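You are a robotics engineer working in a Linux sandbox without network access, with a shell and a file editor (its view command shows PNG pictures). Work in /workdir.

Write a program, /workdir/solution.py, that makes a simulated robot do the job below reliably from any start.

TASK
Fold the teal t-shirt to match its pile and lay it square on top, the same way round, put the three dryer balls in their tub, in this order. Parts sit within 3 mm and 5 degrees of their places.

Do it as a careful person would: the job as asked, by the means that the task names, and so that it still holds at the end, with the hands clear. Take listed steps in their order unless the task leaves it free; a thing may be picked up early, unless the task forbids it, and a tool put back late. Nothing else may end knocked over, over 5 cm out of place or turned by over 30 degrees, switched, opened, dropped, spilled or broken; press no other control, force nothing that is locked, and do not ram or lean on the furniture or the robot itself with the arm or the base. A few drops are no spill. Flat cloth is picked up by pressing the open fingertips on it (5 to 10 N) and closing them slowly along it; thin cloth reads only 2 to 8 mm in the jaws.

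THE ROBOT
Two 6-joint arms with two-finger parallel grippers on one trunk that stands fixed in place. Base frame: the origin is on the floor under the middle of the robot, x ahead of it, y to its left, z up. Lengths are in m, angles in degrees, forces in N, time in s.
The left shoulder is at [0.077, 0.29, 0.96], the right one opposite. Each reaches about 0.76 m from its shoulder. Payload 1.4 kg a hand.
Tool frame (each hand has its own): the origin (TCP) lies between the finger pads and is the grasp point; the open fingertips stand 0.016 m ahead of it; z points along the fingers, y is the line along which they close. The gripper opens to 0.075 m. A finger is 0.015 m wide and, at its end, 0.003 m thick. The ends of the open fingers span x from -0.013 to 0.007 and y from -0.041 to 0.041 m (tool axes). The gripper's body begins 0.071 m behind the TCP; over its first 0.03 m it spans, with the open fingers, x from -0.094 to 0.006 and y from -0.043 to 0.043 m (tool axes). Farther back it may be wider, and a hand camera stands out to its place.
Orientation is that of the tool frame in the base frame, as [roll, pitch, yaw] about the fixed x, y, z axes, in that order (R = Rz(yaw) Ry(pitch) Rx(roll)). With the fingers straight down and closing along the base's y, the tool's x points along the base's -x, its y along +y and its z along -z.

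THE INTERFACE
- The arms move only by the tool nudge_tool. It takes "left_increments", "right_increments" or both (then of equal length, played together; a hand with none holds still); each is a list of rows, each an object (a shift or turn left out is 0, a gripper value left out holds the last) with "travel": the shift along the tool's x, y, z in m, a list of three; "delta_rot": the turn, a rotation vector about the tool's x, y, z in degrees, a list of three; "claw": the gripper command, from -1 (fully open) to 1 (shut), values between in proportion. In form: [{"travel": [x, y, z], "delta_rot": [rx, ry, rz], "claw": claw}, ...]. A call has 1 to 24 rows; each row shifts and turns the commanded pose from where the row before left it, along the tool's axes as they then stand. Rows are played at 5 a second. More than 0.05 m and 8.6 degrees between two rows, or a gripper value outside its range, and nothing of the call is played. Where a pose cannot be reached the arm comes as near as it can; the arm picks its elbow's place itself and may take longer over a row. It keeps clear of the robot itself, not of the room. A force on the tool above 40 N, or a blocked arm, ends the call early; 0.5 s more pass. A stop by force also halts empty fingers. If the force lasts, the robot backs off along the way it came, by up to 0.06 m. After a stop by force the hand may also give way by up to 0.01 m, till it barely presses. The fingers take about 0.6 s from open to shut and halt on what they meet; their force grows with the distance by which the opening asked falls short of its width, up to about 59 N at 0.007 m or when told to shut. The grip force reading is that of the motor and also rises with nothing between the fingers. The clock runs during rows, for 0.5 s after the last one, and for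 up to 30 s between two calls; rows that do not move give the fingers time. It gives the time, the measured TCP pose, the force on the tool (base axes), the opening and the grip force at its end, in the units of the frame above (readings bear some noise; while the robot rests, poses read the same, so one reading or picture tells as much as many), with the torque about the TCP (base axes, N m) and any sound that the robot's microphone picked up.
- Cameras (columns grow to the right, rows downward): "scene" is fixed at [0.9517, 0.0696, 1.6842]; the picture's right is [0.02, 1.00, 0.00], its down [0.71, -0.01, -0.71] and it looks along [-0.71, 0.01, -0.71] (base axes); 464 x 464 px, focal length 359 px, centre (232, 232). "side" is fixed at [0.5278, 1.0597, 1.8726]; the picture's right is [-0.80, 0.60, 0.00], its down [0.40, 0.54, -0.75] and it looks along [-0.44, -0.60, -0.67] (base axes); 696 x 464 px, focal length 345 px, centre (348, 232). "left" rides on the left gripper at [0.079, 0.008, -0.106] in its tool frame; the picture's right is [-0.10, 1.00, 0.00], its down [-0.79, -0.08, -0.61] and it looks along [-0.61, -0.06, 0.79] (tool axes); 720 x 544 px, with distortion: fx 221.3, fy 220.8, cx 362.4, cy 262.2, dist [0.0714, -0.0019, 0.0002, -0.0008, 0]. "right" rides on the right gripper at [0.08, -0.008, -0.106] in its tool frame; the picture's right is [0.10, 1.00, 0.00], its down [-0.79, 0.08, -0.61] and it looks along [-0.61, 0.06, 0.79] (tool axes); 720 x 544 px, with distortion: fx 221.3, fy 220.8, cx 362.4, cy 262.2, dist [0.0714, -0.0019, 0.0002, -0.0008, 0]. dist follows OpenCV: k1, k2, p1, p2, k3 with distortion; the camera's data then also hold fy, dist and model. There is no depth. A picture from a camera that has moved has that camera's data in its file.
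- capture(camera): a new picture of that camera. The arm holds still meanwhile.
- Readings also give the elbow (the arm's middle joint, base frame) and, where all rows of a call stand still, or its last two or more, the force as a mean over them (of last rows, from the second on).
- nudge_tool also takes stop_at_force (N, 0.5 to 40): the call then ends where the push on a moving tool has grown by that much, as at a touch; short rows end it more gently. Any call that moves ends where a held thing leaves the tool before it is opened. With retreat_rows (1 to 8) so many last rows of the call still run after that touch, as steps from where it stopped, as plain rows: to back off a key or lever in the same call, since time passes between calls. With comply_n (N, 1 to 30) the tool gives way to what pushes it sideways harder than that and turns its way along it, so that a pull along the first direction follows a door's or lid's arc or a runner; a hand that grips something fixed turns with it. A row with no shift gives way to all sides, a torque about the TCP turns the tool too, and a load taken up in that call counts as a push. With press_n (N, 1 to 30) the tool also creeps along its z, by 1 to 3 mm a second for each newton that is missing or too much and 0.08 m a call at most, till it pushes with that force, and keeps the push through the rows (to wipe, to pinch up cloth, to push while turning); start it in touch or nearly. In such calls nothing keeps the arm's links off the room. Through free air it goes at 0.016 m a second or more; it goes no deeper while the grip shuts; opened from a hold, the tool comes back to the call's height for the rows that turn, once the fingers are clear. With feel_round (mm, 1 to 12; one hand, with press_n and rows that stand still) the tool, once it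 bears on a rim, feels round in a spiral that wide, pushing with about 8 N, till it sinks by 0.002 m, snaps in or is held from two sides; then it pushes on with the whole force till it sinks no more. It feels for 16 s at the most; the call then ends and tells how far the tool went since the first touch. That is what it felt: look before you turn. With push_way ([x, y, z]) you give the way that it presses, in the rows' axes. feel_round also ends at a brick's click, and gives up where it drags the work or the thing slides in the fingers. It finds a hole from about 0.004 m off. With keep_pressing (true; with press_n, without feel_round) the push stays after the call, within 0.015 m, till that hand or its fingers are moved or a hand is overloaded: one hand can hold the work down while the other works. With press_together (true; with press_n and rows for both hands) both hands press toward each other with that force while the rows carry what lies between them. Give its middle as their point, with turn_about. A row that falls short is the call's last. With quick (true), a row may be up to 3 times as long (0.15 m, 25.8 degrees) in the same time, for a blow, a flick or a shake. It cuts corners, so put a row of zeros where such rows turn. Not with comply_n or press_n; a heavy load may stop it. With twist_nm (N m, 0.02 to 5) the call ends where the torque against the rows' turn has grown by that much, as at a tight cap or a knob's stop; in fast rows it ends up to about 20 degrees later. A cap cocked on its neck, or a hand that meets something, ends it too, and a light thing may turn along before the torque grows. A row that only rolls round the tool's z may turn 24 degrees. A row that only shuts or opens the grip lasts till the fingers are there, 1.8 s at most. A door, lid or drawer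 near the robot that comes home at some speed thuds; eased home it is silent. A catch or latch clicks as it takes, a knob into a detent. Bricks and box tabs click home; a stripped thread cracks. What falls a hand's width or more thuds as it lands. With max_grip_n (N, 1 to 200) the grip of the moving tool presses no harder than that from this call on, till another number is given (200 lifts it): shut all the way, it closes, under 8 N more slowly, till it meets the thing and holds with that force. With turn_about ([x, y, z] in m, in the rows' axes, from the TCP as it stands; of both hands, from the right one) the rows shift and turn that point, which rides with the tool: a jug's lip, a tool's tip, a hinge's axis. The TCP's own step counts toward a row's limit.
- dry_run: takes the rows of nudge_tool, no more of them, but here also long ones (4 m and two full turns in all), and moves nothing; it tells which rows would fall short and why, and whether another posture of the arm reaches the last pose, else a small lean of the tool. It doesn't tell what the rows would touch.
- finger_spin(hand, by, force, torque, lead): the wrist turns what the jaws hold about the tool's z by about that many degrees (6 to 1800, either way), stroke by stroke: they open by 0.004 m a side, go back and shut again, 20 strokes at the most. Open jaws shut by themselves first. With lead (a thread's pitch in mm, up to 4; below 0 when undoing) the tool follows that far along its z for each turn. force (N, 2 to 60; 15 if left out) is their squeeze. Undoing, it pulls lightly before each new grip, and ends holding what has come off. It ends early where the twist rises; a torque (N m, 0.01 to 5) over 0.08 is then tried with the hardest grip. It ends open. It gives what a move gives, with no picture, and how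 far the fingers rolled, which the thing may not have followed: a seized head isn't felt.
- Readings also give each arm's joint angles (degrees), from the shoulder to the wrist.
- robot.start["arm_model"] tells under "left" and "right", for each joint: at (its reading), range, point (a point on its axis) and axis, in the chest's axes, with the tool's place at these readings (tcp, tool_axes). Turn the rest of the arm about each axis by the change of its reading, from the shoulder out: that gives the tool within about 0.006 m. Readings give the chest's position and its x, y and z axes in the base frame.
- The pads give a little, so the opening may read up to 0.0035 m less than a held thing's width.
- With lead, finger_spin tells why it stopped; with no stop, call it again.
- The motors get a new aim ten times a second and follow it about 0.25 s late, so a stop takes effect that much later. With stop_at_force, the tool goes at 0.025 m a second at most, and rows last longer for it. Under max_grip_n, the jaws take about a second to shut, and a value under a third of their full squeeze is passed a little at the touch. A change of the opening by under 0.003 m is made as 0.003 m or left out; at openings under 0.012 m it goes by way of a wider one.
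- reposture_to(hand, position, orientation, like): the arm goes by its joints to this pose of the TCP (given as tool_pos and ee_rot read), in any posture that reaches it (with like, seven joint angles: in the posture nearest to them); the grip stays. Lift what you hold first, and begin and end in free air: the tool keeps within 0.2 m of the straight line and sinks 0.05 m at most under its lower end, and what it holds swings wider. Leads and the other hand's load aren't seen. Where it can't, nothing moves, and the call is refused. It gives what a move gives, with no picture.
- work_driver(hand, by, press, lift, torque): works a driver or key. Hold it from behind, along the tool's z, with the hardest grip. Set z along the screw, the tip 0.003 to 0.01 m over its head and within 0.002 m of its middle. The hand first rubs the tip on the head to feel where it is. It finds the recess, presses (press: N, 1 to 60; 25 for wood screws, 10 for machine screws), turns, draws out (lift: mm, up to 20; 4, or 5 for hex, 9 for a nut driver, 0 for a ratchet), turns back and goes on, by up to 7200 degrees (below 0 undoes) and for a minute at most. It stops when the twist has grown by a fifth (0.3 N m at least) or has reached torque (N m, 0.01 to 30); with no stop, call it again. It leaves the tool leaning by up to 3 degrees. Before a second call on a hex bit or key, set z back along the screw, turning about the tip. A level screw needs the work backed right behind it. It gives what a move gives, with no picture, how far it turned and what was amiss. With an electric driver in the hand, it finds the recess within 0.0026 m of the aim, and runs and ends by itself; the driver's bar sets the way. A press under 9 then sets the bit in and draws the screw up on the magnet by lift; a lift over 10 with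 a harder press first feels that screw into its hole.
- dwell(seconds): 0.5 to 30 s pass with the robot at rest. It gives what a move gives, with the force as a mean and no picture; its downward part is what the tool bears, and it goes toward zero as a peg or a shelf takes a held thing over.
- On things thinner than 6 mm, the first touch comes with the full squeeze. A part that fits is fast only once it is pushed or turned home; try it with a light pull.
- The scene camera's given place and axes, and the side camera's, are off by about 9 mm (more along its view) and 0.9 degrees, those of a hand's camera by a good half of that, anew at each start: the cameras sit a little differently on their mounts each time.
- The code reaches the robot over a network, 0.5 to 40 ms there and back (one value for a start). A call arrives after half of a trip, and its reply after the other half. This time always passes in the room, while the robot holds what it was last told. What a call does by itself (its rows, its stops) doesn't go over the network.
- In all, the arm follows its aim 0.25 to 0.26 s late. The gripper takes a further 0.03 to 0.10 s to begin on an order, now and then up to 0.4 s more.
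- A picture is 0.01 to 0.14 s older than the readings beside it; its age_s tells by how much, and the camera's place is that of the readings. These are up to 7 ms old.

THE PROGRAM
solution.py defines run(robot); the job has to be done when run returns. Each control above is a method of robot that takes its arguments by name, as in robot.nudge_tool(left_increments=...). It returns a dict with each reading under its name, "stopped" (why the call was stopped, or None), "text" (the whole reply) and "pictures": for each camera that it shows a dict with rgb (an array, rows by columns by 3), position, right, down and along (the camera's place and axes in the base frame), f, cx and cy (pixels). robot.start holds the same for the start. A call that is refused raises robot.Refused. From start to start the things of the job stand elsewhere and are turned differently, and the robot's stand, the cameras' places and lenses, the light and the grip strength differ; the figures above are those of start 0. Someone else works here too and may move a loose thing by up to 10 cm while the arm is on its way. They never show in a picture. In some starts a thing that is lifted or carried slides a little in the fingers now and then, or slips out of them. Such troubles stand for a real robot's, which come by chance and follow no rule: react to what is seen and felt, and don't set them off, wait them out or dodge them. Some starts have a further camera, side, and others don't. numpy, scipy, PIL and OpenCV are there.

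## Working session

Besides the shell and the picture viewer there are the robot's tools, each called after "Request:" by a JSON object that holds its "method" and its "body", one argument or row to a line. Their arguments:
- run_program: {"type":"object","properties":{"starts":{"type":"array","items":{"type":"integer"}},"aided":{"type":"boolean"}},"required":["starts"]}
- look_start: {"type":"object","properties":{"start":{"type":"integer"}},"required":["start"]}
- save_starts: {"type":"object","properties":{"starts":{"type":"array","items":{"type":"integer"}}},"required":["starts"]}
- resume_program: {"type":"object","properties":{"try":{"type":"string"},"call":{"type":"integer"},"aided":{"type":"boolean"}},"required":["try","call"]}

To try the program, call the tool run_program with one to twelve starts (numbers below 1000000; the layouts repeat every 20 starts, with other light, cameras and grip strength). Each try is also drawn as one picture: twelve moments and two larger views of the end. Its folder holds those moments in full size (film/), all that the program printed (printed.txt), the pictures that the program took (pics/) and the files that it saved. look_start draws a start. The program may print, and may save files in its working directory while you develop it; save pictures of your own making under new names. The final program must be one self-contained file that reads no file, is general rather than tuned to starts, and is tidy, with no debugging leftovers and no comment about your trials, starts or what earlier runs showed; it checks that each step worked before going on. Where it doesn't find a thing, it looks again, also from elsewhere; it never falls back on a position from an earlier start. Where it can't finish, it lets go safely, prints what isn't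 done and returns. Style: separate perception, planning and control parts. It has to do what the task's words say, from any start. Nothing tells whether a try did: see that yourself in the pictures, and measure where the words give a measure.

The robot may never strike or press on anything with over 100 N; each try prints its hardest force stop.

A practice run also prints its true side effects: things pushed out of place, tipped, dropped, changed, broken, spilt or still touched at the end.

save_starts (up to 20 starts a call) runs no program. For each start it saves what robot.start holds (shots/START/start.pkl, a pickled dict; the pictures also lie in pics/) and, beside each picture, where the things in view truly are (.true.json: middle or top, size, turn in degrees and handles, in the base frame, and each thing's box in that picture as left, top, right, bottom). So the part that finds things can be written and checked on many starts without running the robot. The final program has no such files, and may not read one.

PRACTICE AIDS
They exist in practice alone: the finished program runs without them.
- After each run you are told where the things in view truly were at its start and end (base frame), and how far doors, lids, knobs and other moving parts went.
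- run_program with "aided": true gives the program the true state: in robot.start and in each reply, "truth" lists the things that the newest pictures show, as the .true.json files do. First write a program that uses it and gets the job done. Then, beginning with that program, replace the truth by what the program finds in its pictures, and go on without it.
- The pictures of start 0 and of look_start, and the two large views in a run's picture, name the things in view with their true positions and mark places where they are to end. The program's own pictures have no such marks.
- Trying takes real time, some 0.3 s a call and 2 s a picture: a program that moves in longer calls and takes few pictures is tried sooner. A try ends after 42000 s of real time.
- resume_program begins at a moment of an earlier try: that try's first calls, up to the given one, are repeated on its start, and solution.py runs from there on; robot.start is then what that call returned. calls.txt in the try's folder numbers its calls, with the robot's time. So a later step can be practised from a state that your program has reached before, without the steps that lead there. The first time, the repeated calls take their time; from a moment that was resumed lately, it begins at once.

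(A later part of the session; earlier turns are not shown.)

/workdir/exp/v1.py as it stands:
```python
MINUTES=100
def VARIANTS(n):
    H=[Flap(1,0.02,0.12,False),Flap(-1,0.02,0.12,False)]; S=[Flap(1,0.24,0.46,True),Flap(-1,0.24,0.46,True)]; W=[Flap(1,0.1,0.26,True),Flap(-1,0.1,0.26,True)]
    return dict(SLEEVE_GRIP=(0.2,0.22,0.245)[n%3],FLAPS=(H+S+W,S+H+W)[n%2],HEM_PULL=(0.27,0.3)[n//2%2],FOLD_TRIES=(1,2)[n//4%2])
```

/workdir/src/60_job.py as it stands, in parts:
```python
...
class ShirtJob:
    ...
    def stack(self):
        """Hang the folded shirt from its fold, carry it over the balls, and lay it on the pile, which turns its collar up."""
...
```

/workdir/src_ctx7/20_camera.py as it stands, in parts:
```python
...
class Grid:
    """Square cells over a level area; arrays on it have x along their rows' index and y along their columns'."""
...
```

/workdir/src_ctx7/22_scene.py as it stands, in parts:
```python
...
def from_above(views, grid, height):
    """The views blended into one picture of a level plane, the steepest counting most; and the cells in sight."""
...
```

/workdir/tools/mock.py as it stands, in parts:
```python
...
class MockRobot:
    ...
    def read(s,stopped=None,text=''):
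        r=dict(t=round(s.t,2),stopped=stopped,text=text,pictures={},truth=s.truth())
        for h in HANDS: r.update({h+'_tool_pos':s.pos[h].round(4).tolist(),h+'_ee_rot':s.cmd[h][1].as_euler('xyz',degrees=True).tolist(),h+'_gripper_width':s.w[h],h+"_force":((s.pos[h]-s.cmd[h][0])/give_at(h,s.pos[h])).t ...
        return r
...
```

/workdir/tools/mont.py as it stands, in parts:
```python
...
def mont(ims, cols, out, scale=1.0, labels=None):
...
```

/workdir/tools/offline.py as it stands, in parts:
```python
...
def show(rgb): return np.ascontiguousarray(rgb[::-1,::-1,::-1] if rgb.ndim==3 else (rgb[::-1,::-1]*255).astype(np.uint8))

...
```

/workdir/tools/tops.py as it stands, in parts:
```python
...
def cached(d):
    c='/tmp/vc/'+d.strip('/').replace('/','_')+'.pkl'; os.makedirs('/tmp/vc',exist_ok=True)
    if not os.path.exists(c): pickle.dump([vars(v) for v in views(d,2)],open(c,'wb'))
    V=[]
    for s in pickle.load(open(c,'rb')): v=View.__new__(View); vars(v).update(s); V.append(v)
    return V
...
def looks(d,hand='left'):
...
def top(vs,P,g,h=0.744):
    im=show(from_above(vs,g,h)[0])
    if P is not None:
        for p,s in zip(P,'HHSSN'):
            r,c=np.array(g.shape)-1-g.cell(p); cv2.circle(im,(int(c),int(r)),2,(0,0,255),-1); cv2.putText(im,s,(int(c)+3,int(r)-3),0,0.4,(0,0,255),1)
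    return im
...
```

View /workdir/view/a.png

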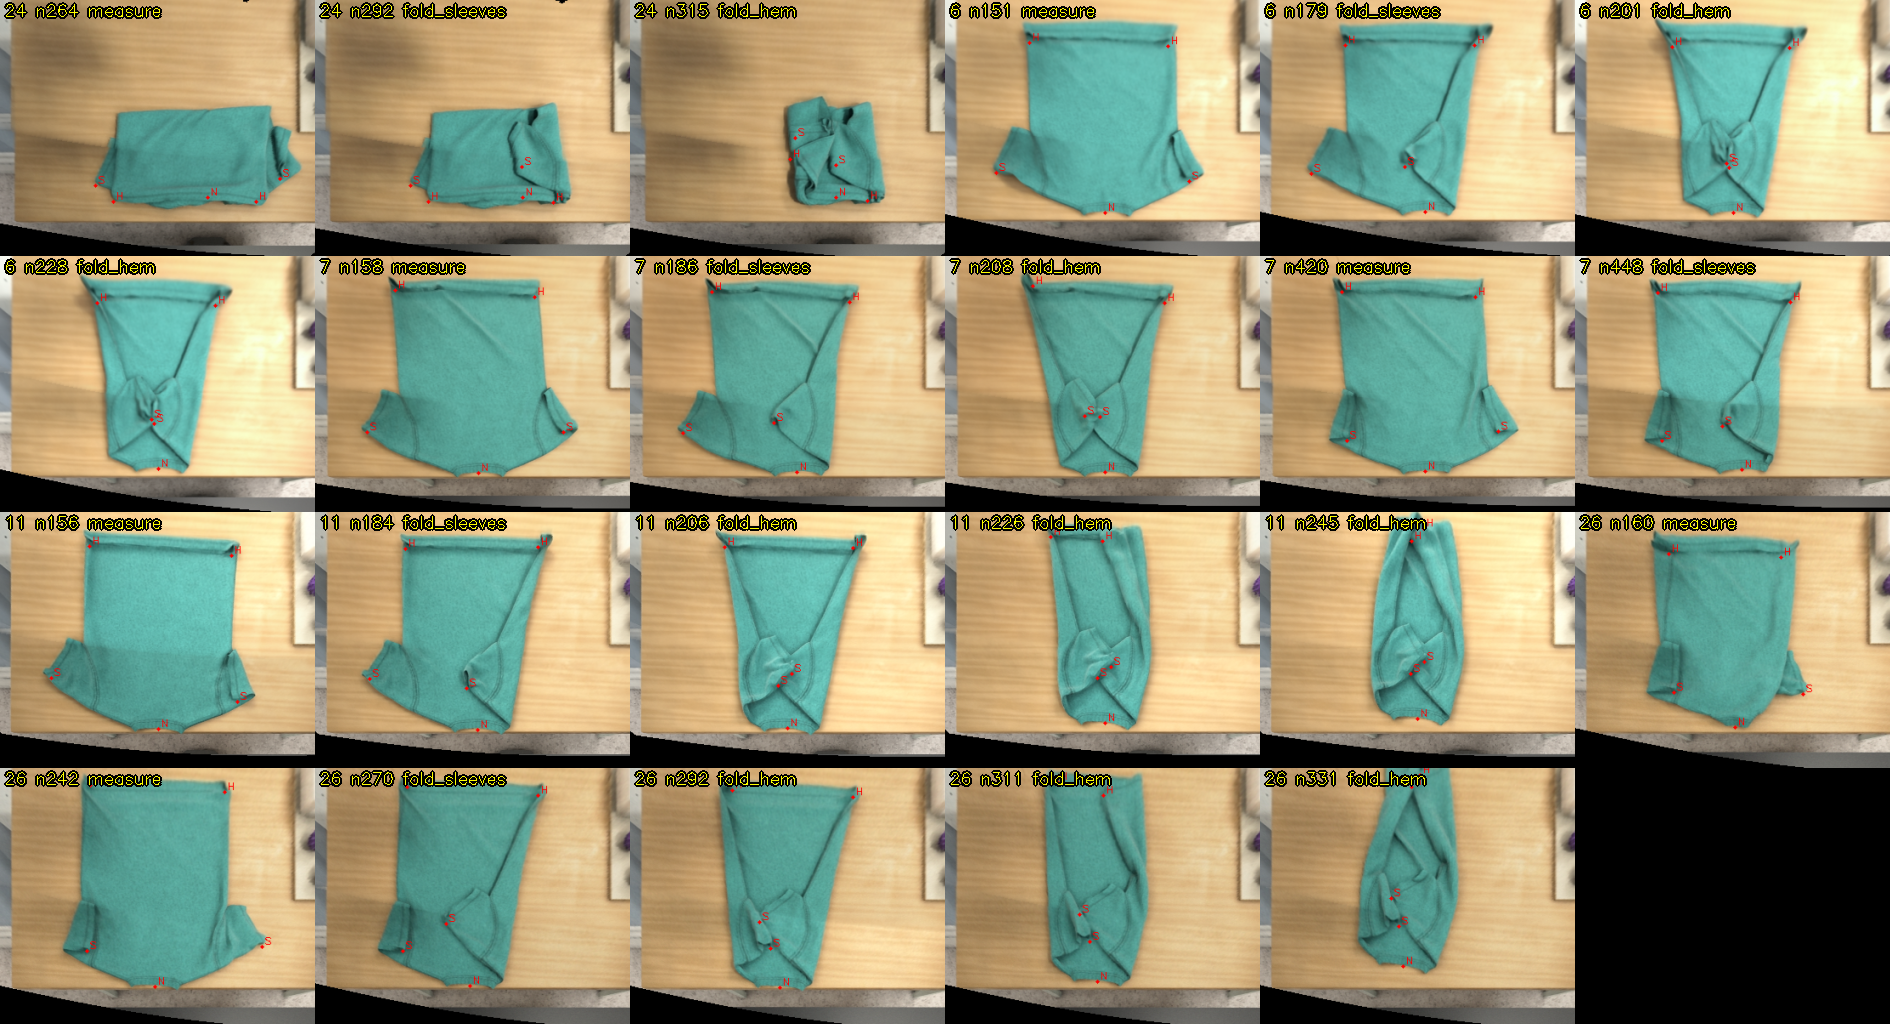

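View /workdir/runs/013_start24/film.png

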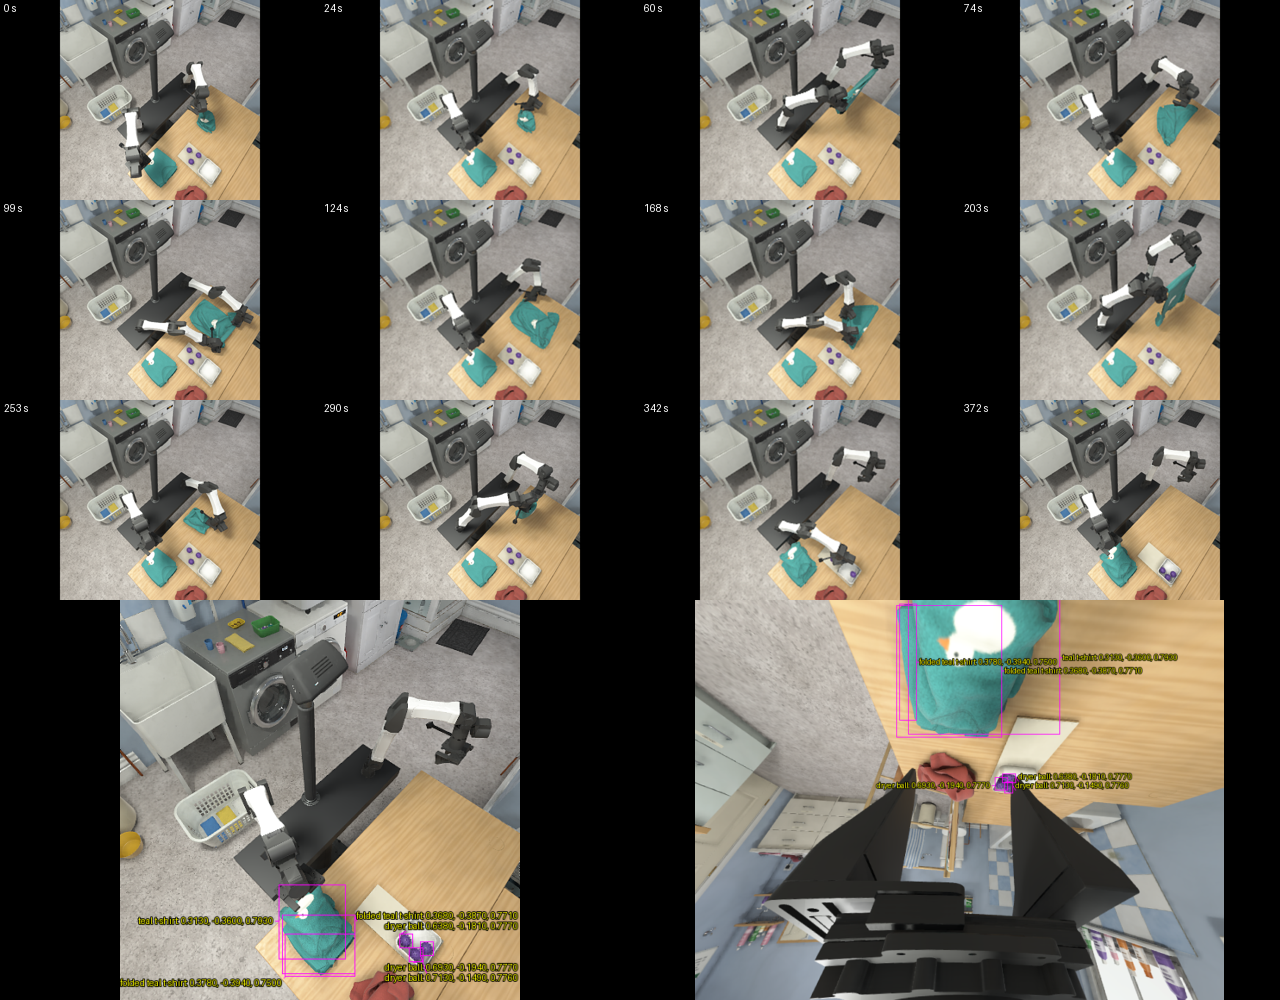

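```bash
cd /workdir; cat /tmp/v1.py; for d in runs/009_start*; do echo "-- $d: $(grep -E '==|PRINT' $d/notes.txt | sed -E 's/^[0-9]+ t=[0-9]+ //; s/ \(\[\[.*//; s/== //; s/ min /@/; s/\[\{.*//' | tr '\n' ';' | cut -c1-330)"; done; grep -n "def fold_across" -A32 src_ctx5/60_job.py | cut -c1-170
```

```text
__name__='x'
exec(open('/workdir/tools/tops.py').read())
ims=[];L=[]
g=Grid((0.2,-0.58),(0.6,-0.18),0.001)
for n in (6,7,9):
    V=cached(f'runs/010_start{n}')
    W=[v for v in V if 'check_stack' in v.stack and v.hand=='right']
    P=[v for v in V if 'look_at_pile' in v.stack]
    ims+= [show(from_above(P[-2:],g,0.781)[0]),show(from_above(W[:2],g,0.81)[0])]; L+=[f'{n} pile',f'{n} stack']
    for v in W[:2]: ims.append(cv2.resize(np.ascontiguousarray(v.rgb[::-1,::-1,::-1][144:544,160:560]),(400,400))); L.append('raw')
mont(ims,4,'view/a.png',1.0,L)
-- runs/009_start0: open_up@1;lay_flat@28;draw_up@43;measure@54;fold_sides@55;fold_across@76;stack@91;PRINT stack: the hands would meet;stack@93;balls ;
-- runs/009_start1: open_up@1;lay_flat@25;PRINT starting over: the shirt does not lie open with its back up;open_up@25;PRINT open_up: the left hand gets no cloth between its fingers;open_up@29;lay_flat@59;PRINT starting over: the shirt does not lie open with its back up;open_up@59;lay_flat@82;PRINT starting over: the shirt does not lie open with it
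-- runs/009_start13: open_up@1;lay_flat@29;PRINT starting over: the shirt does not lie open with its back up;open_up@29;lay_flat@68;PRINT starting over: the shirt does not lie open with its back up;open_up@68;lay_flat@93;PRINT starting over: the shirt does not lie open with its back up;open_up@93;PRINT open_up: stopped in row 8 (left hand): the held
-- runs/009_start16: open_up@1;lay_flat@25;draw_up@34;measure@47;fold_sides@47;PRINT fold_sides: the left hand gets no cloth between its fingers;fold_sides@51;PRINT fold_sides: the left hand gets no cloth between its fingers;fold_sides@55;PRINT fold_sides: the left hand gets no cloth between its fingers;open_up@59;lay_flat@85;draw_up@95;balls ;
-- runs/009_start2: open_up@1;lay_flat@28;PRINT starting over: the shirt does not lie open with its back up;open_up@28;lay_flat@53;PRINT starting over: the shirt does not lie open with its back up;open_up@53;lay_flat@73;PRINT starting over: the shirt does not lie open with its back up;open_up@73;lay_flat@93;PRINT starting over: the shirt does not l
-- runs/009_start3: open_up@1;lay_flat@27;draw_up@38;measure@45;fold_sides@46;fold_across@82;stack@95;balls ;
-- runs/009_start4: open_up@1;lay_flat@30;draw_up@45;measure@55;fold_sides@55;fold_across@79;stack@93;balls ;
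-- runs/009_start5: open_up@1;lay_flat@36;PRINT starting over: the shirt does not lie open with its back up;open_up@37;lay_flat@71;draw_up@83;PRINT starting over: the shirt lies front up;open_up@84;lay_flat@99;balls ;PRINT balls: a ball is no longer where it was seen;
-- runs/009_start6: open_up@1;lay_flat@26;draw_up@39;measure@45;fold_sides@45;fold_across@65;stack@80;check_stack@100;balls ;
-- runs/009_start7: open_up@1;PRINT open_up: the shirt has slipped out of a hand;open_up@9;lay_flat@38;draw_up@52;measure@58;fold_sides@58;fold_across@85;stack@99;balls ;PRINT balls: a ball is no longer where it was seen;
-- runs/009_start8: open_up@1;lay_flat@27;PRINT starting over: the shirt does not lie open with its back up;open_up@28;lay_flat@50;PRINT starting over: the shirt does not lie open with its back up;open_up@50;lay_flat@75;draw_up@88;measure@92;fold_sides@93;balls ;
-- runs/009_start9: open_up@1;lay_flat@25;draw_up@44;PRINT draw_up: the left hand gets no cloth between its fingers;draw_up@61;PRINT draw_up: the left hand gets no cloth between its fingers;draw_up@75;PRINT draw_up: the left hand gets no cloth between its fingers;open_up@89;balls ;
177:    def fold_across(self):
178-        """Lift the shoulders, which draws the hem into reach, and lay them over onto the hem."""
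179-        scout, handler, arms, floor = self.scout, self.handler, self.arms, self.scout.table.height
180-        cloth = self.follow_body()
181-        strip = cloth and box_along(cloth.places, self.body.way, floor + 0.006)
182-        if cloth is None or abs(strip.width - scout.pile.width) > 0.05 or cloth.match(strip) < 0.8:
183-            return self.start_over("the sides did not fold straight")
184-        held = handler.pinch({hand: [grip] for hand, grip in end_grips(cloth, strip, 1, END_LEAN).items()}, cloth)
185-        beyond = strip.length / 2 - strip.local((held["left"] + held["right"]) / 2)[0]
186-        start, span, headings = (arms.tip("left") + arms.tip("right"))[:2] / 2, handler.span() + 0.003, handler.headings()
187-
188-        def station(ahead, height):
189-            return pair_places(start - ahead * strip.way, span, -strip.way, floor + height)
190-
191-        handler.carry([[station(0, strip.length - beyond - HEM_PULL + HANGING_SLACK)]], 0.2, headings, END_LEAN)
192-        axis = replace(strip, middle=start)
193-        hem = find_hem([scout.eyes.look(hand) for hand in HANDS], axis, -HEM_PULL)
194-        top = scout.pile.length + EXTRA_LENGTH
195-        end = (HEM_PULL if hem is None else -hem) - strip.length + 2 * top + 0.014 - beyond
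196-        radius = top - beyond
197-        handler.carry(([station(end - cut - radius, 0.88 * radius), station(end - cut - 0.4 * radius, 0.42 * radius),
198-                        station(end - cut, 0.03)] for cut in (0, 0.01, 0.02, 0.03)), 0.16, headings, END_LEAN)
199-        handler.let_go()
200-        return self.stack
201-
202-    def stack(self):
203-        """Take the folded shirt by its fold, carry it over the balls, and lay it on the pile from the collar end on."""
204-        scout, handler, arms = self.scout, self.handler, self.arms
205-        pile = scout.look_at_pile()
206-        cloth = scout.look_at_shirt(0.012)
207-        packet = box_around(cloth.places, AHEAD, cloth.height)
208-        if max(abs(packet.length - pile.length), abs(packet.width - pile.width)) > 0.06 or cloth.match(packet) < 0.8:
209-            return self.start_over("the folded shirt does not match the pile")
```

```bash
cd /workdir; ls /tmp/vc | head -50 | tr '\n' ' '; python tools/tops.py view/a.png 6 0.85 fold_across,stack runs/009_start{0,3,4,6,7} runs/010_start{6,7,9}; cp view/a.png view/b.png; python /tmp/v1.py
```

```text
runs_009_start0.pkl runs_009_start1.pkl runs_009_start13.pkl runs_009_start16.pkl runs_009_start2.pkl runs_009_start3.pkl runs_009_start4.pkl runs_009_start5.pkl runs_009_start6.pkl runs_009_start7.pkl runs_009_start8.pkl runs_009_start9.pkl runs_010_start0.pkl runs_010_start1.pkl runs_010_start10.pkl runs_010_start11.pkl runs_010_start2.pkl runs_010_start3.pkl runs_010_start4.pkl runs_010_start5.pkl runs_010_start6.pkl runs_010_start7.pkl runs_010_start8.pkl runs_010_start9.pkl runs_013_start0.pkl runs_013_start11.pkl runs_013_start20.pkl runs_013_start24.pkl runs_013_start26.pkl runs_013_start28.pkl runs_013_start29.pkl runs_013_start4.pkl runs_013_start6.pkl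 runs_013_start7.pkl runs_013_start8.pkl runs_013_start9.pkl 
```

View /workdir/view/b.png

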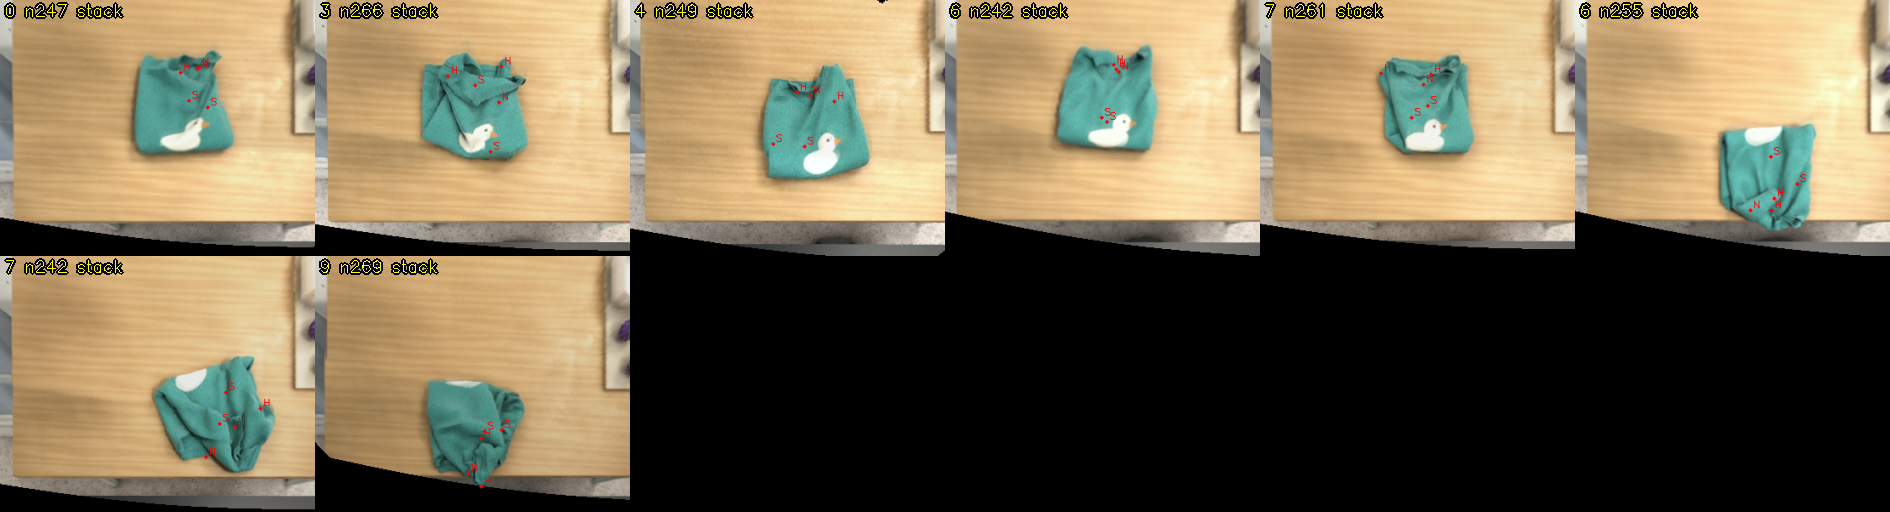

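View /workdir/view/a.png

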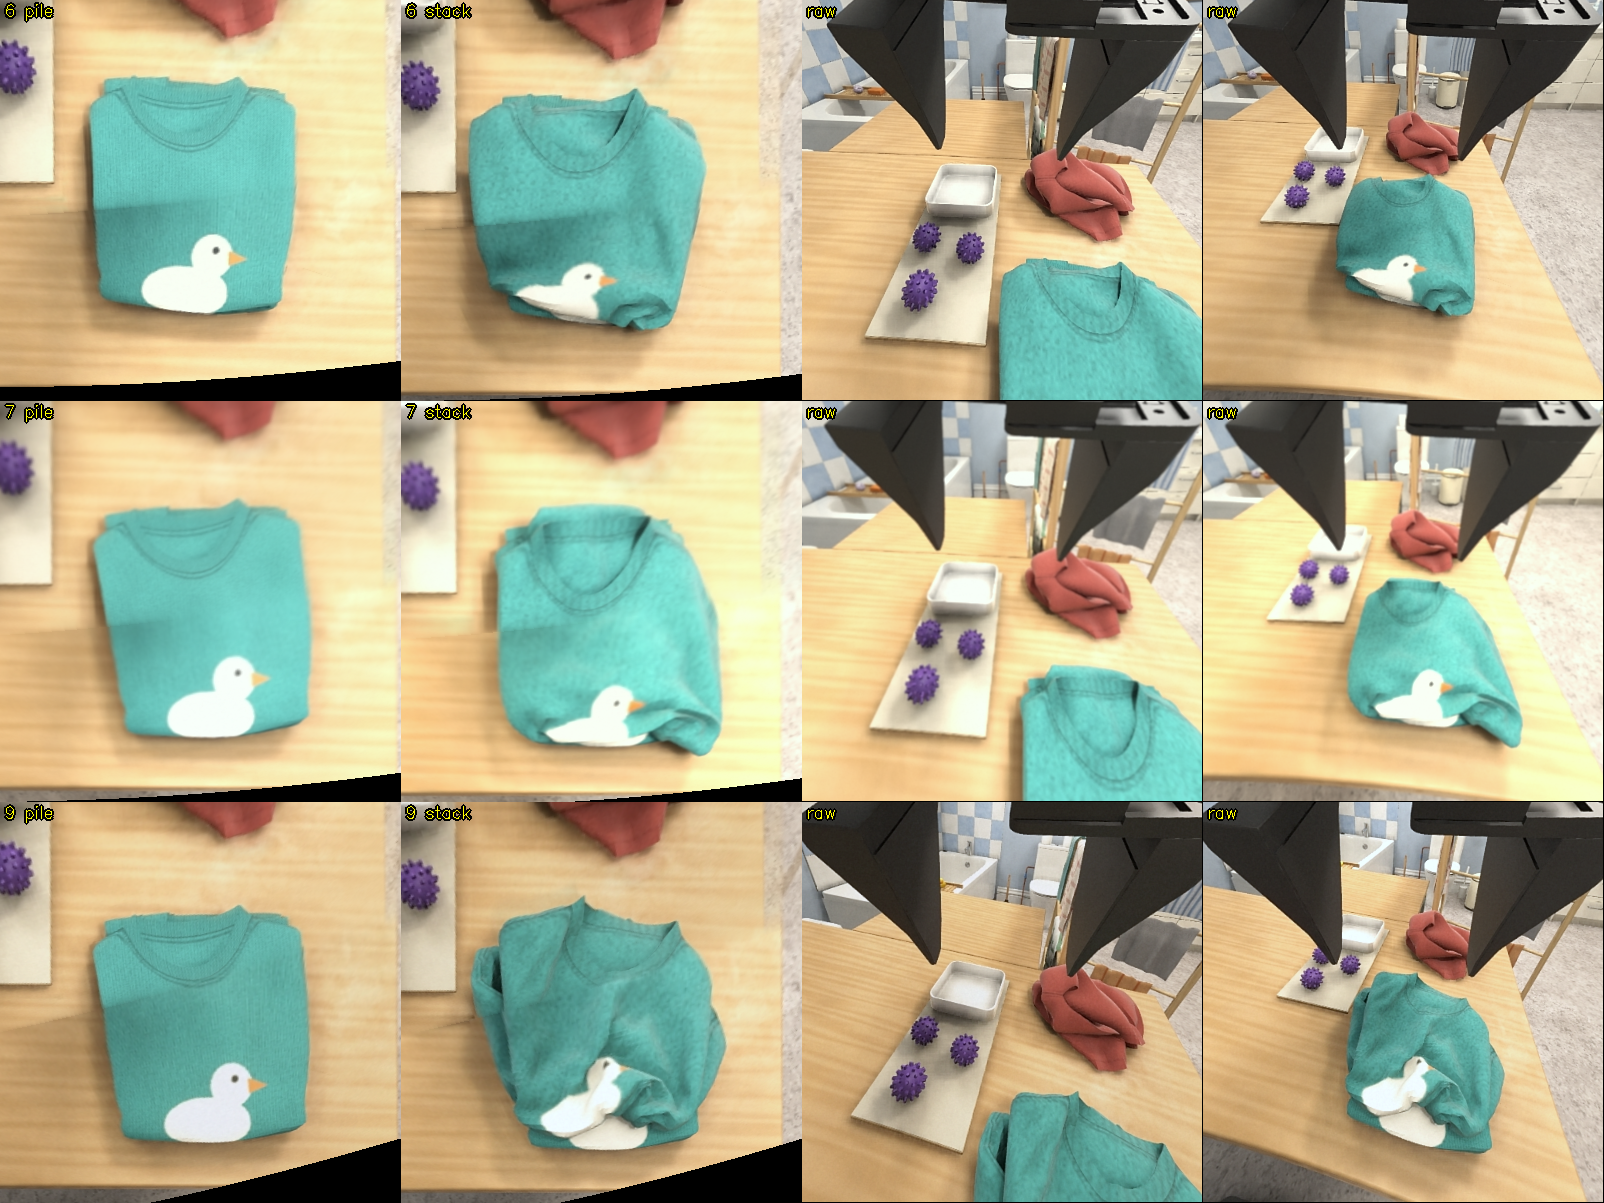

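```bash
cd /workdir; cat > /tmp/v3.py <<'E'
__name__='x'
exec(open('/workdir/tools/tops.py').read())
ims=[];L=[]
g=Grid((0.2,-0.58),(0.6,-0.18),0.001)
for d in ('009_start6','013_start24'):
    V=cached(f'runs/{d}')
    W=[v for v in V if 'check_stack' in v.stack and v.hand=='right']
    P=[v for v in V if 'look_at_pile' in v.stack]
    ims+= [show(from_above(P[-2:],g,0.781)[0]),show(from_above(W[:2],g,0.81)[0])]; L+=[f'{d} pile',f'stack']
    for v in W[:2]: ims.append(cv2.resize(np.ascontiguousarray(v.rgb[::-1,::-1,::-1][144:544,160:560]),(400,400))); L.append('raw')
for n in (6,0):
    l=looks(f'runs/009_start{n}')
    for a,b,P in l[-2:] if n==0 else l[-2:]:
        ims.append(top([a,b],P,Grid((0.2,0.0),(0.7,0.5),0.00125))); L.append(f'{n} {a.n}')
mont(ims,4,'view/a.png',1.0,L)
E
python /tmp/v3.py; sed -n '/== fold_across/,/== balls/p' runs/009_start6/notes.txt | cut -c1-330
```

```text
203 t=186 == fold_across min 65 ([[713, 212, 760], [699, 199, 761], [383, 189, 745], [392, 226, 755], [252, 218, 742]], 0.782)
209 t=191   body Box([0.484, 0.205] hd 178.0 L 0.481 W 0.356) Box([0.49, 0.211] hd 178.0 L 0.471 W 0.190)
209 t=191   box Box([0.49, 0.211] hd 178.0 L 0.471 W 0.190) match 0.92
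215 t=196   closer left [0.288, 0.298] [-6.0, -2.0]
216 t=196   closer right [0.262, 0.14] [2.0, 12.0]
218 t=204   held {'left': [0.316, 0.298], 'right': [0.274, 0.148]} [(0.0057, 15, -90), (0.0054, 22, 82)] ([[711, 211, 760], [697, 197, 761], [379, 191, 745], [389, 227, 755], [280, 222, 743]], 0.782)
225 t=207   hem -0.288 [0.581, 0.218] ([[565, 224, 758], [553, 216, 758], [310, 207, 876], [341, 244, 877], [279, 222, 975]], 0.995)
227 t=210   carried {'left': [0.369, 0.297, 0.918], 'right': [0.364, 0.154, 0.918]} {'left': [0.571, 0.29, 0.77], 'right': [0.566, 0.147, 0.77]} [0.0027, 0.0035]
229 t=213   let go ([[589, 225, 756], [578, 218, 757], [454, 241, 750], [465, 253, 753], [572, 212, 761]], 0.789)
229 t=213 == stack min 80 ([[589, 225, 756], [578, 218, 757], [454, 241, 750], [465, 253, 753], [572, 212, 761]], 0.789)
239 t=221   pile Box([0.407, -0.374] hd -3.6 L 0.227 W 0.201)
245 t=226   box Box([0.502, 0.236] hd -5.0 L 0.226 W 0.213) match 0.90
251 t=231   closer left [0.398, 0.326] [-6.0, -2.0]
252 t=231   closer right [0.384, 0.166] [-2.0, 8.0]
254 t=238   held {'left': [0.42, 0.327], 'right': [0.404, 0.182]} [(0.0073, 15, -90), (0.0073, 31, 83)] ([[589, 226, 756], [578, 220, 757], [455, 243, 750], [466, 255, 753], [572, 212, 763]], 0.788)
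256 t=241   carried {'left': [0.516, 0.318, 0.904], 'right': [0.504, 0.18, 0.904]} {'left': [0.475, 0.321, 1.05], 'right': [0.463, 0.184, 1.05]} [0.007, 0.007]
259 t=249   carried {'left': [0.361, -0.291, 1.06], 'right': [0.352, -0.428, 1.06]} {'left': [0.321, -0.288, 0.794], 'right': [0.312, -0.426, 0.794]} [0.0067, 0.007]
261 t=251   let go ([[497, -407, 791], [504, -422, 789], [391, -368, 803], [396, -363, 793], [525, -395, 783]], 0.828)
261 t=251 == check_stack min 100 ([[497, -407, 791], [504, -422, 789], [391, -368, 803], [396, -363, 793], [525, -395, 783]], 0.828)
264 t=256 LATE
265 t=257   let go ([[497, -407, 791], [504, -422, 789], [391, -368, 803], [396, -363, 793], [525, -395, 783]], 0.828)
267 t=257 == balls [{'name': 'teal t-shirt', 'centre': [0.401, -0.379, 0.798], 'corners': [[0.33, -0.256, 0.795], [0.292, -0.45, 0.801], [0.497, -0.487, 0.8], [0.519, -0.299, 0.798]], 'top_z': 0.828, 'own_corners': [[0.497, -0.407, 0.791], [0.504, -0.422, 0.789], [0.391, -0.368, 0.803], [0.396, -0.363, 0.793]], 'lies_open': 0.26
```

View /workdir/view/a.png

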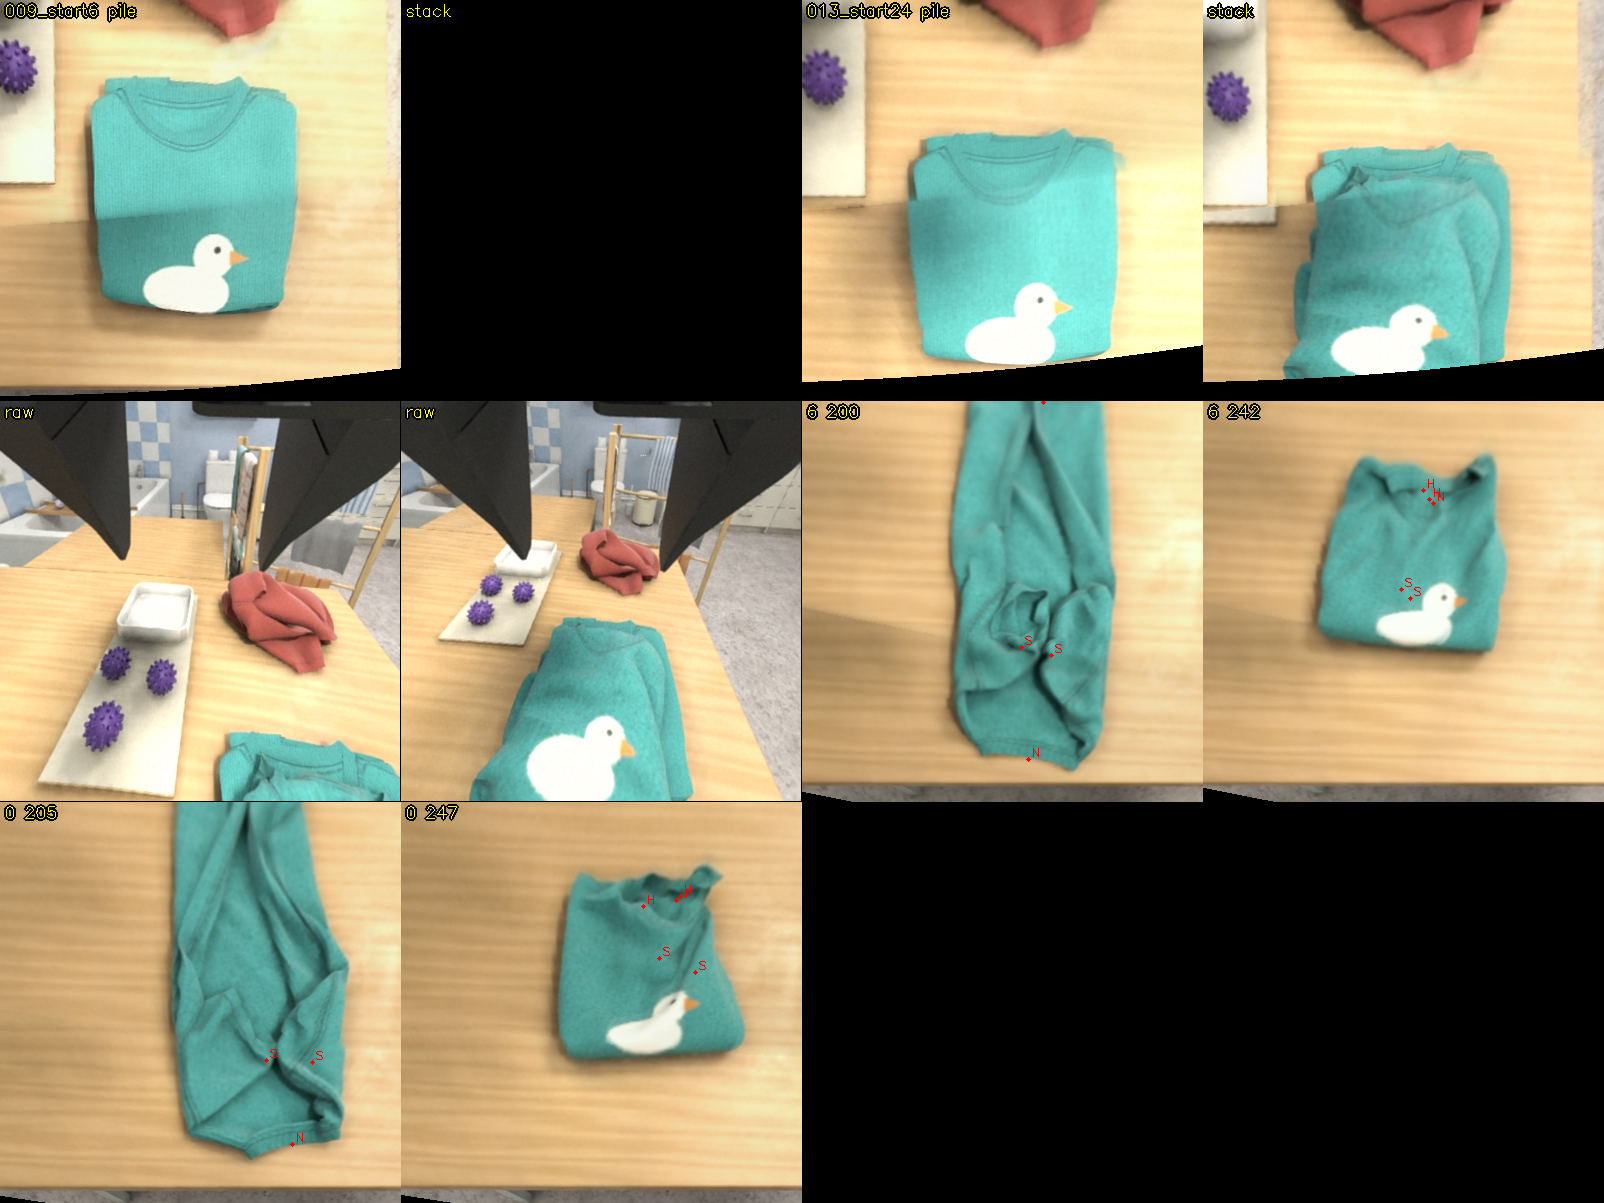

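```bash
cd /workdir; ls runs/009_start6/film runs/009_start6/pics | tail -45 | tr '\n' ' '; cat > /tmp/v3.py <<'E'
__name__='x'
exec(open('/workdir/tools/tops.py').read())
ims=[];L=[]
V=cached('runs/009_start6')
W=[v for v in V if v.n>261 and v.hand=='right']
print([(v.n,v.stack[-3:]) for v in W][:8])
for v in W[:8]: ims.append(np.ascontiguousarray(v.rgb[::-1,::-1,::-1][144:544,160:660])); L.append(str(v.n))
mont(ims,4,'view/a.png',0.9,L)
E
python /tmp/v3.py
```

```text
268_scene.png 269_side.json 269_side.png 272_left.json 272_left.png 275_left.json 275_left.png 281_left.json 281_left.png 282_right.json 282_right.png 298_scene.json 298_scene.png 299_side.json 299_side.png 303_right.json 303_right.png 306_right.json 306_right.png 309_right.json 309_right.png 313_right.json 313_right.png 325_right.json 325_right.png 328_right.json 328_right.png 331_right.json 331_right.png 336_right.json 336_right.png 347_right.json 347_right.png 351_right.json 351_right.png 354_right.json 354_right.png 358_right.json 358_right.png 370_right.json 370_right.png 373_right.json 373_right.png 376_right.json 376_right.png [(271, ['look', 'look', 'shoot']), (274, ['find', 'look', 'shoot']), (277, ['find', 'look', 'shoot']), (281, ['move_ball', 'look', 'shoot']), (292, ['look', 'look', 'shoot']), (295, ['find', 'look', 'shoot']), (298, ['find', 'look', 'shoot']), (302, ['move_ball', 'look', 'shoot'])]
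```

View /workdir/view/a.png

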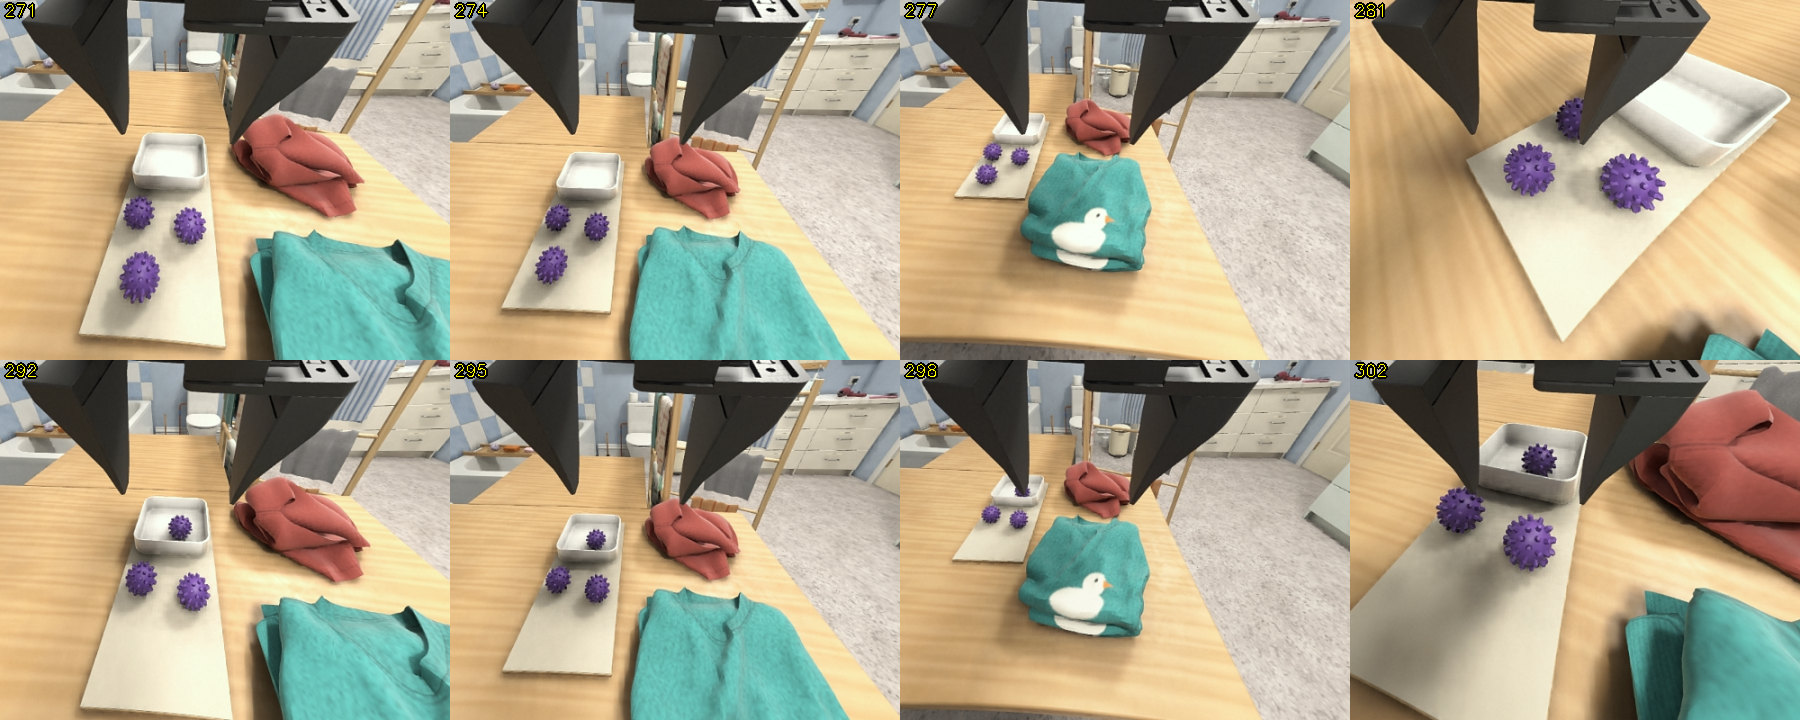

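```bash
cd /workdir; ls exp; for n in 6 7 11 26; do echo "--$n"; sed -n '/== fold_hem/,/== \(open_up\|fold_across\)/p' runs/013_start$n/notes.txt | grep -v '  body' | head -16 | cut -c1-250; done
```

```text
b2.py
c1.py
c2.py
p1.py
v1.py
v2.py
v3.py
--6
198 t=176 == fold_hem min 54 ([[630, 393, 778], [629, 117, 772], [357, 264, 761], [347, 258, 783], [241, 247, 742]], 0.788)
208 t=184   closer [0.658, 0.082] [10.0, -6.0] slant 2.2 lean 38
209 t=186   pressed [('left', 9.0, [0.009, -0.003, 0.035], 0.743)]
214 t=190   closer [0.658, 0.082] [14.0, -4.0] slant 0.5 lean 38
215 t=192   pressed [('left', 6.3, [0.008, -0.004, 0.036], 0.744)]
220 t=196   closer [0.658, 0.082] [12.0, -8.0] slant -0.4 lean 38
221 t=198   pressed [('left', 8.2, [0.007, -0.004, 0.035], 0.744)]
224 t=201 PRINT fold_hem: the left hand gets no cloth between its fingers
224 t=201   let go ([[630, 393, 778], [623, 114, 771], [357, 264, 761], [347, 258, 783], [241, 247, 742]], 0.788)
224 t=201 == fold_hem min 59 ([[630, 393, 778], [623, 114, 771], [357, 264, 761], [347, 258, 783], [241, 247, 742]], 0.788)
235 t=210   closer [0.658, 0.08] [10.0, -4.0] slant 2.1 lean 39
236 t=212   pressed [('left', 7.5, [0.005, -0.004, 0.035], 0.743)]
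241 t=216   closer [0.658, 0.08] [10.0, -4.0] slant 0.8 lean 38
242 t=218   pressed [('left', 9.5, [0.005, -0.002, 0.035], 0.743)]
247 t=222   closer [0.658, 0.08] [10.0, -8.0] slant -0.2 lean 38
248 t=224   pressed [('left', 10.0, [0.007, -0.004, 0.035], 0.743)]
--7
205 t=177 == fold_hem min 53 ([[670, 414, 773], [630, 105, 757], [364, 293, 753], [363, 255, 776], [232, 243, 742]], 0.782)
215 t=185   closer [0.664, 0.086] [10.0, -4.0] slant 0.8 lean 39
216 t=187   pressed [('left', 9.8, [0.009, -0.004, 0.033], 0.741)]
221 t=191   closer [0.664, 0.086] [12.0, -6.0] slant -0.0 lean 38
222 t=193   pressed [('left', 9.6, [0.009, -0.004, 0.033], 0.741)]
227 t=197   closer [0.664, 0.086] [10.0, -6.0] slant -0.2 lean 38
228 t=199   pressed [('left', 7.2, [0.007, -0.004, 0.033], 0.741)]
231 t=202 PRINT fold_hem: the left hand gets no cloth between its fingers
231 t=202   let go ([[670, 414, 773], [629, 106, 757], [364, 293, 753], [363, 255, 776], [232, 243, 742]], 0.782)
231 t=202 == fold_hem min 58 ([[670, 414, 773], [629, 106, 757], [364, 293, 753], [363, 255, 776], [232, 243, 742]], 0.782)
242 t=210   closer [0.664, 0.086] [10.0, -4.0] slant 0.7 lean 38
243 t=213   pressed [('left', 10.0, [0.007, -0.005, 0.033], 0.741)]
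248 t=216   closer [0.664, 0.086] [12.0, -6.0] slant 0.1 lean 38
249 t=218   pressed [('left', 9.8, [0.009, -0.003, 0.033], 0.741)]
254 t=222   closer [0.664, 0.086] [12.0, -8.0] slant -0.2 lean 38
256 t=225   pressed [('left', 10.8, [0.013, -0.005, 0.047], 0.741)]
--11
203 t=170 == fold_hem min 55 ([[658, 398, 777], [656, 95, 763], [333, 272, 757], [360, 241, 770], [231, 250, 742]], 0.782)
213 t=178   closer [0.652, 0.08] [6.0, -2.0] slant -1.5 lean 39
215 t=181   pressed [('left', 9.0, [0.021, -0.008, 0.043], 0.742)]
216 t=182   held {'left': [0.676, 0.074]} [(0.0034, 46, -7)] ([[681, 371, 779], [683, 77, 753], [351, 262, 757], [378, 230, 770], [244, 245, 742]], 0.782)
218 t=185   carried [[[0.683, 0.093, 0.788]], [[0.685, 0.142, 0.809]], [[0.687, 0.213, 0.76]]] at [[0.687, 0.212, 0.766]] [0.0031] ([[682, 371, 778], [688, 213, 776], [350, 263, 757], [377, 230, 770], [244, 245, 742]], 0.795)
223 t=188   let go ([[682, 371, 778], [673, 250, 758], [350, 262, 757], [377, 230, 770], [244, 245, 742]], 0.782)
233 t=195   closer [0.69, 0.374] [6.0, -2.0] slant -1.7 lean 40
234 t=197   pressed [('left', 8.2, [0.016, 0.003, 0.033], 0.741)]
235 t=198   held {'left': [0.71, 0.375]} [(0.0031, 44, 0)] ([[715, 371, 768], [680, 261, 757], [358, 265, 757], [387, 234, 769], [252, 246, 742]], 0.781)
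237 t=201   carried [[[0.716, 0.355, 0.781]], [[0.714, 0.312, 0.799]], [[0.712, 0.251, 0.76]]] at [[0.71, 0.255, 0.762]] [0.0031] ([[711, 259, 787], [674, 258, 751], [361, 266, 757], [389, 234, 769], [256, 250, 742]], 0.787)
242 t=204   let go ([[702, 236, 764], [671, 264, 750], [360, 266, 757], [388, 234, 769], [255, 250, 742]], 0.784)
254 t=213 == fold_across min 67 ([[702, 236, 764], [671, 264, 750], [360, 266, 757], [388, 234, 769], [255, 250, 742]], 0.784)
--26
289 t=242 == fold_hem min 76 ([[687, 379, 746], [671, 97, 756], [378, 317, 758], [316, 290, 757], [224, 267, 742]], 0.784)
299 t=250   closer [0.66, 0.092] [8.0, -2.0] slant 1.7 lean 39
300 t=252   pressed [('left', 7.8, [0.016, -0.007, 0.036], 0.745)]
301 t=252   held {'left': [0.678, 0.087]} [(0.003, 44, -7)] ([[709, 356, 746], [688, 88, 759], [397, 305, 757], [333, 281, 757], [238, 262, 742]], 0.784)
303 t=255   carried [[[0.686, 0.106, 0.787]], [[0.688, 0.153, 0.807]], [[0.69, 0.221, 0.76]]] at [[0.689, 0.219, 0.765]] [0.003] ([[709, 356, 746], [692, 219, 778], [396, 305, 757], [333, 281, 757], [238, 262, 742]], 0.791)
308 t=258   let go ([[709, 356, 746], [675, 247, 755], [396, 305, 757], [333, 281, 757], [238, 262, 742]], 0.784)
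318 t=266   closer [0.688, 0.382] [6.0, 0.0] slant 1.3 lean 38
320 t=269   pressed [('left', 9.2, [0.026, 0.002, 0.049], 0.744)]
321 t=270   held {'left': [0.716, 0.38]} [(0.0028, 46, 0)] ([[732, 366, 749], [701, 261, 755], [423, 315, 758], [360, 291, 757], [264, 273, 742]], 0.784)
323 t=272   carried [[[0.721, 0.361, 0.782]], [[0.72, 0.318, 0.801]], [[0.718, 0.256, 0.76]]] at [[0.715, 0.258, 0.763]] [0.0028] ([[725, 250, 766], [698, 262, 750], [434, 312, 758], [369, 295, 757], [274, 285, 742]], 0.788)
328 t=275   let go ([[723, 243, 747], [697, 263, 748], [434, 312, 758], [369, 295, 757], [274, 285, 742]], 0.783)
340 t=284 == fold_across min 86 ([[723, 243, 747], [697, 263, 748], [434, 312, 758], [369, 295, 757], [274, 285, 742]], 0.783)
```

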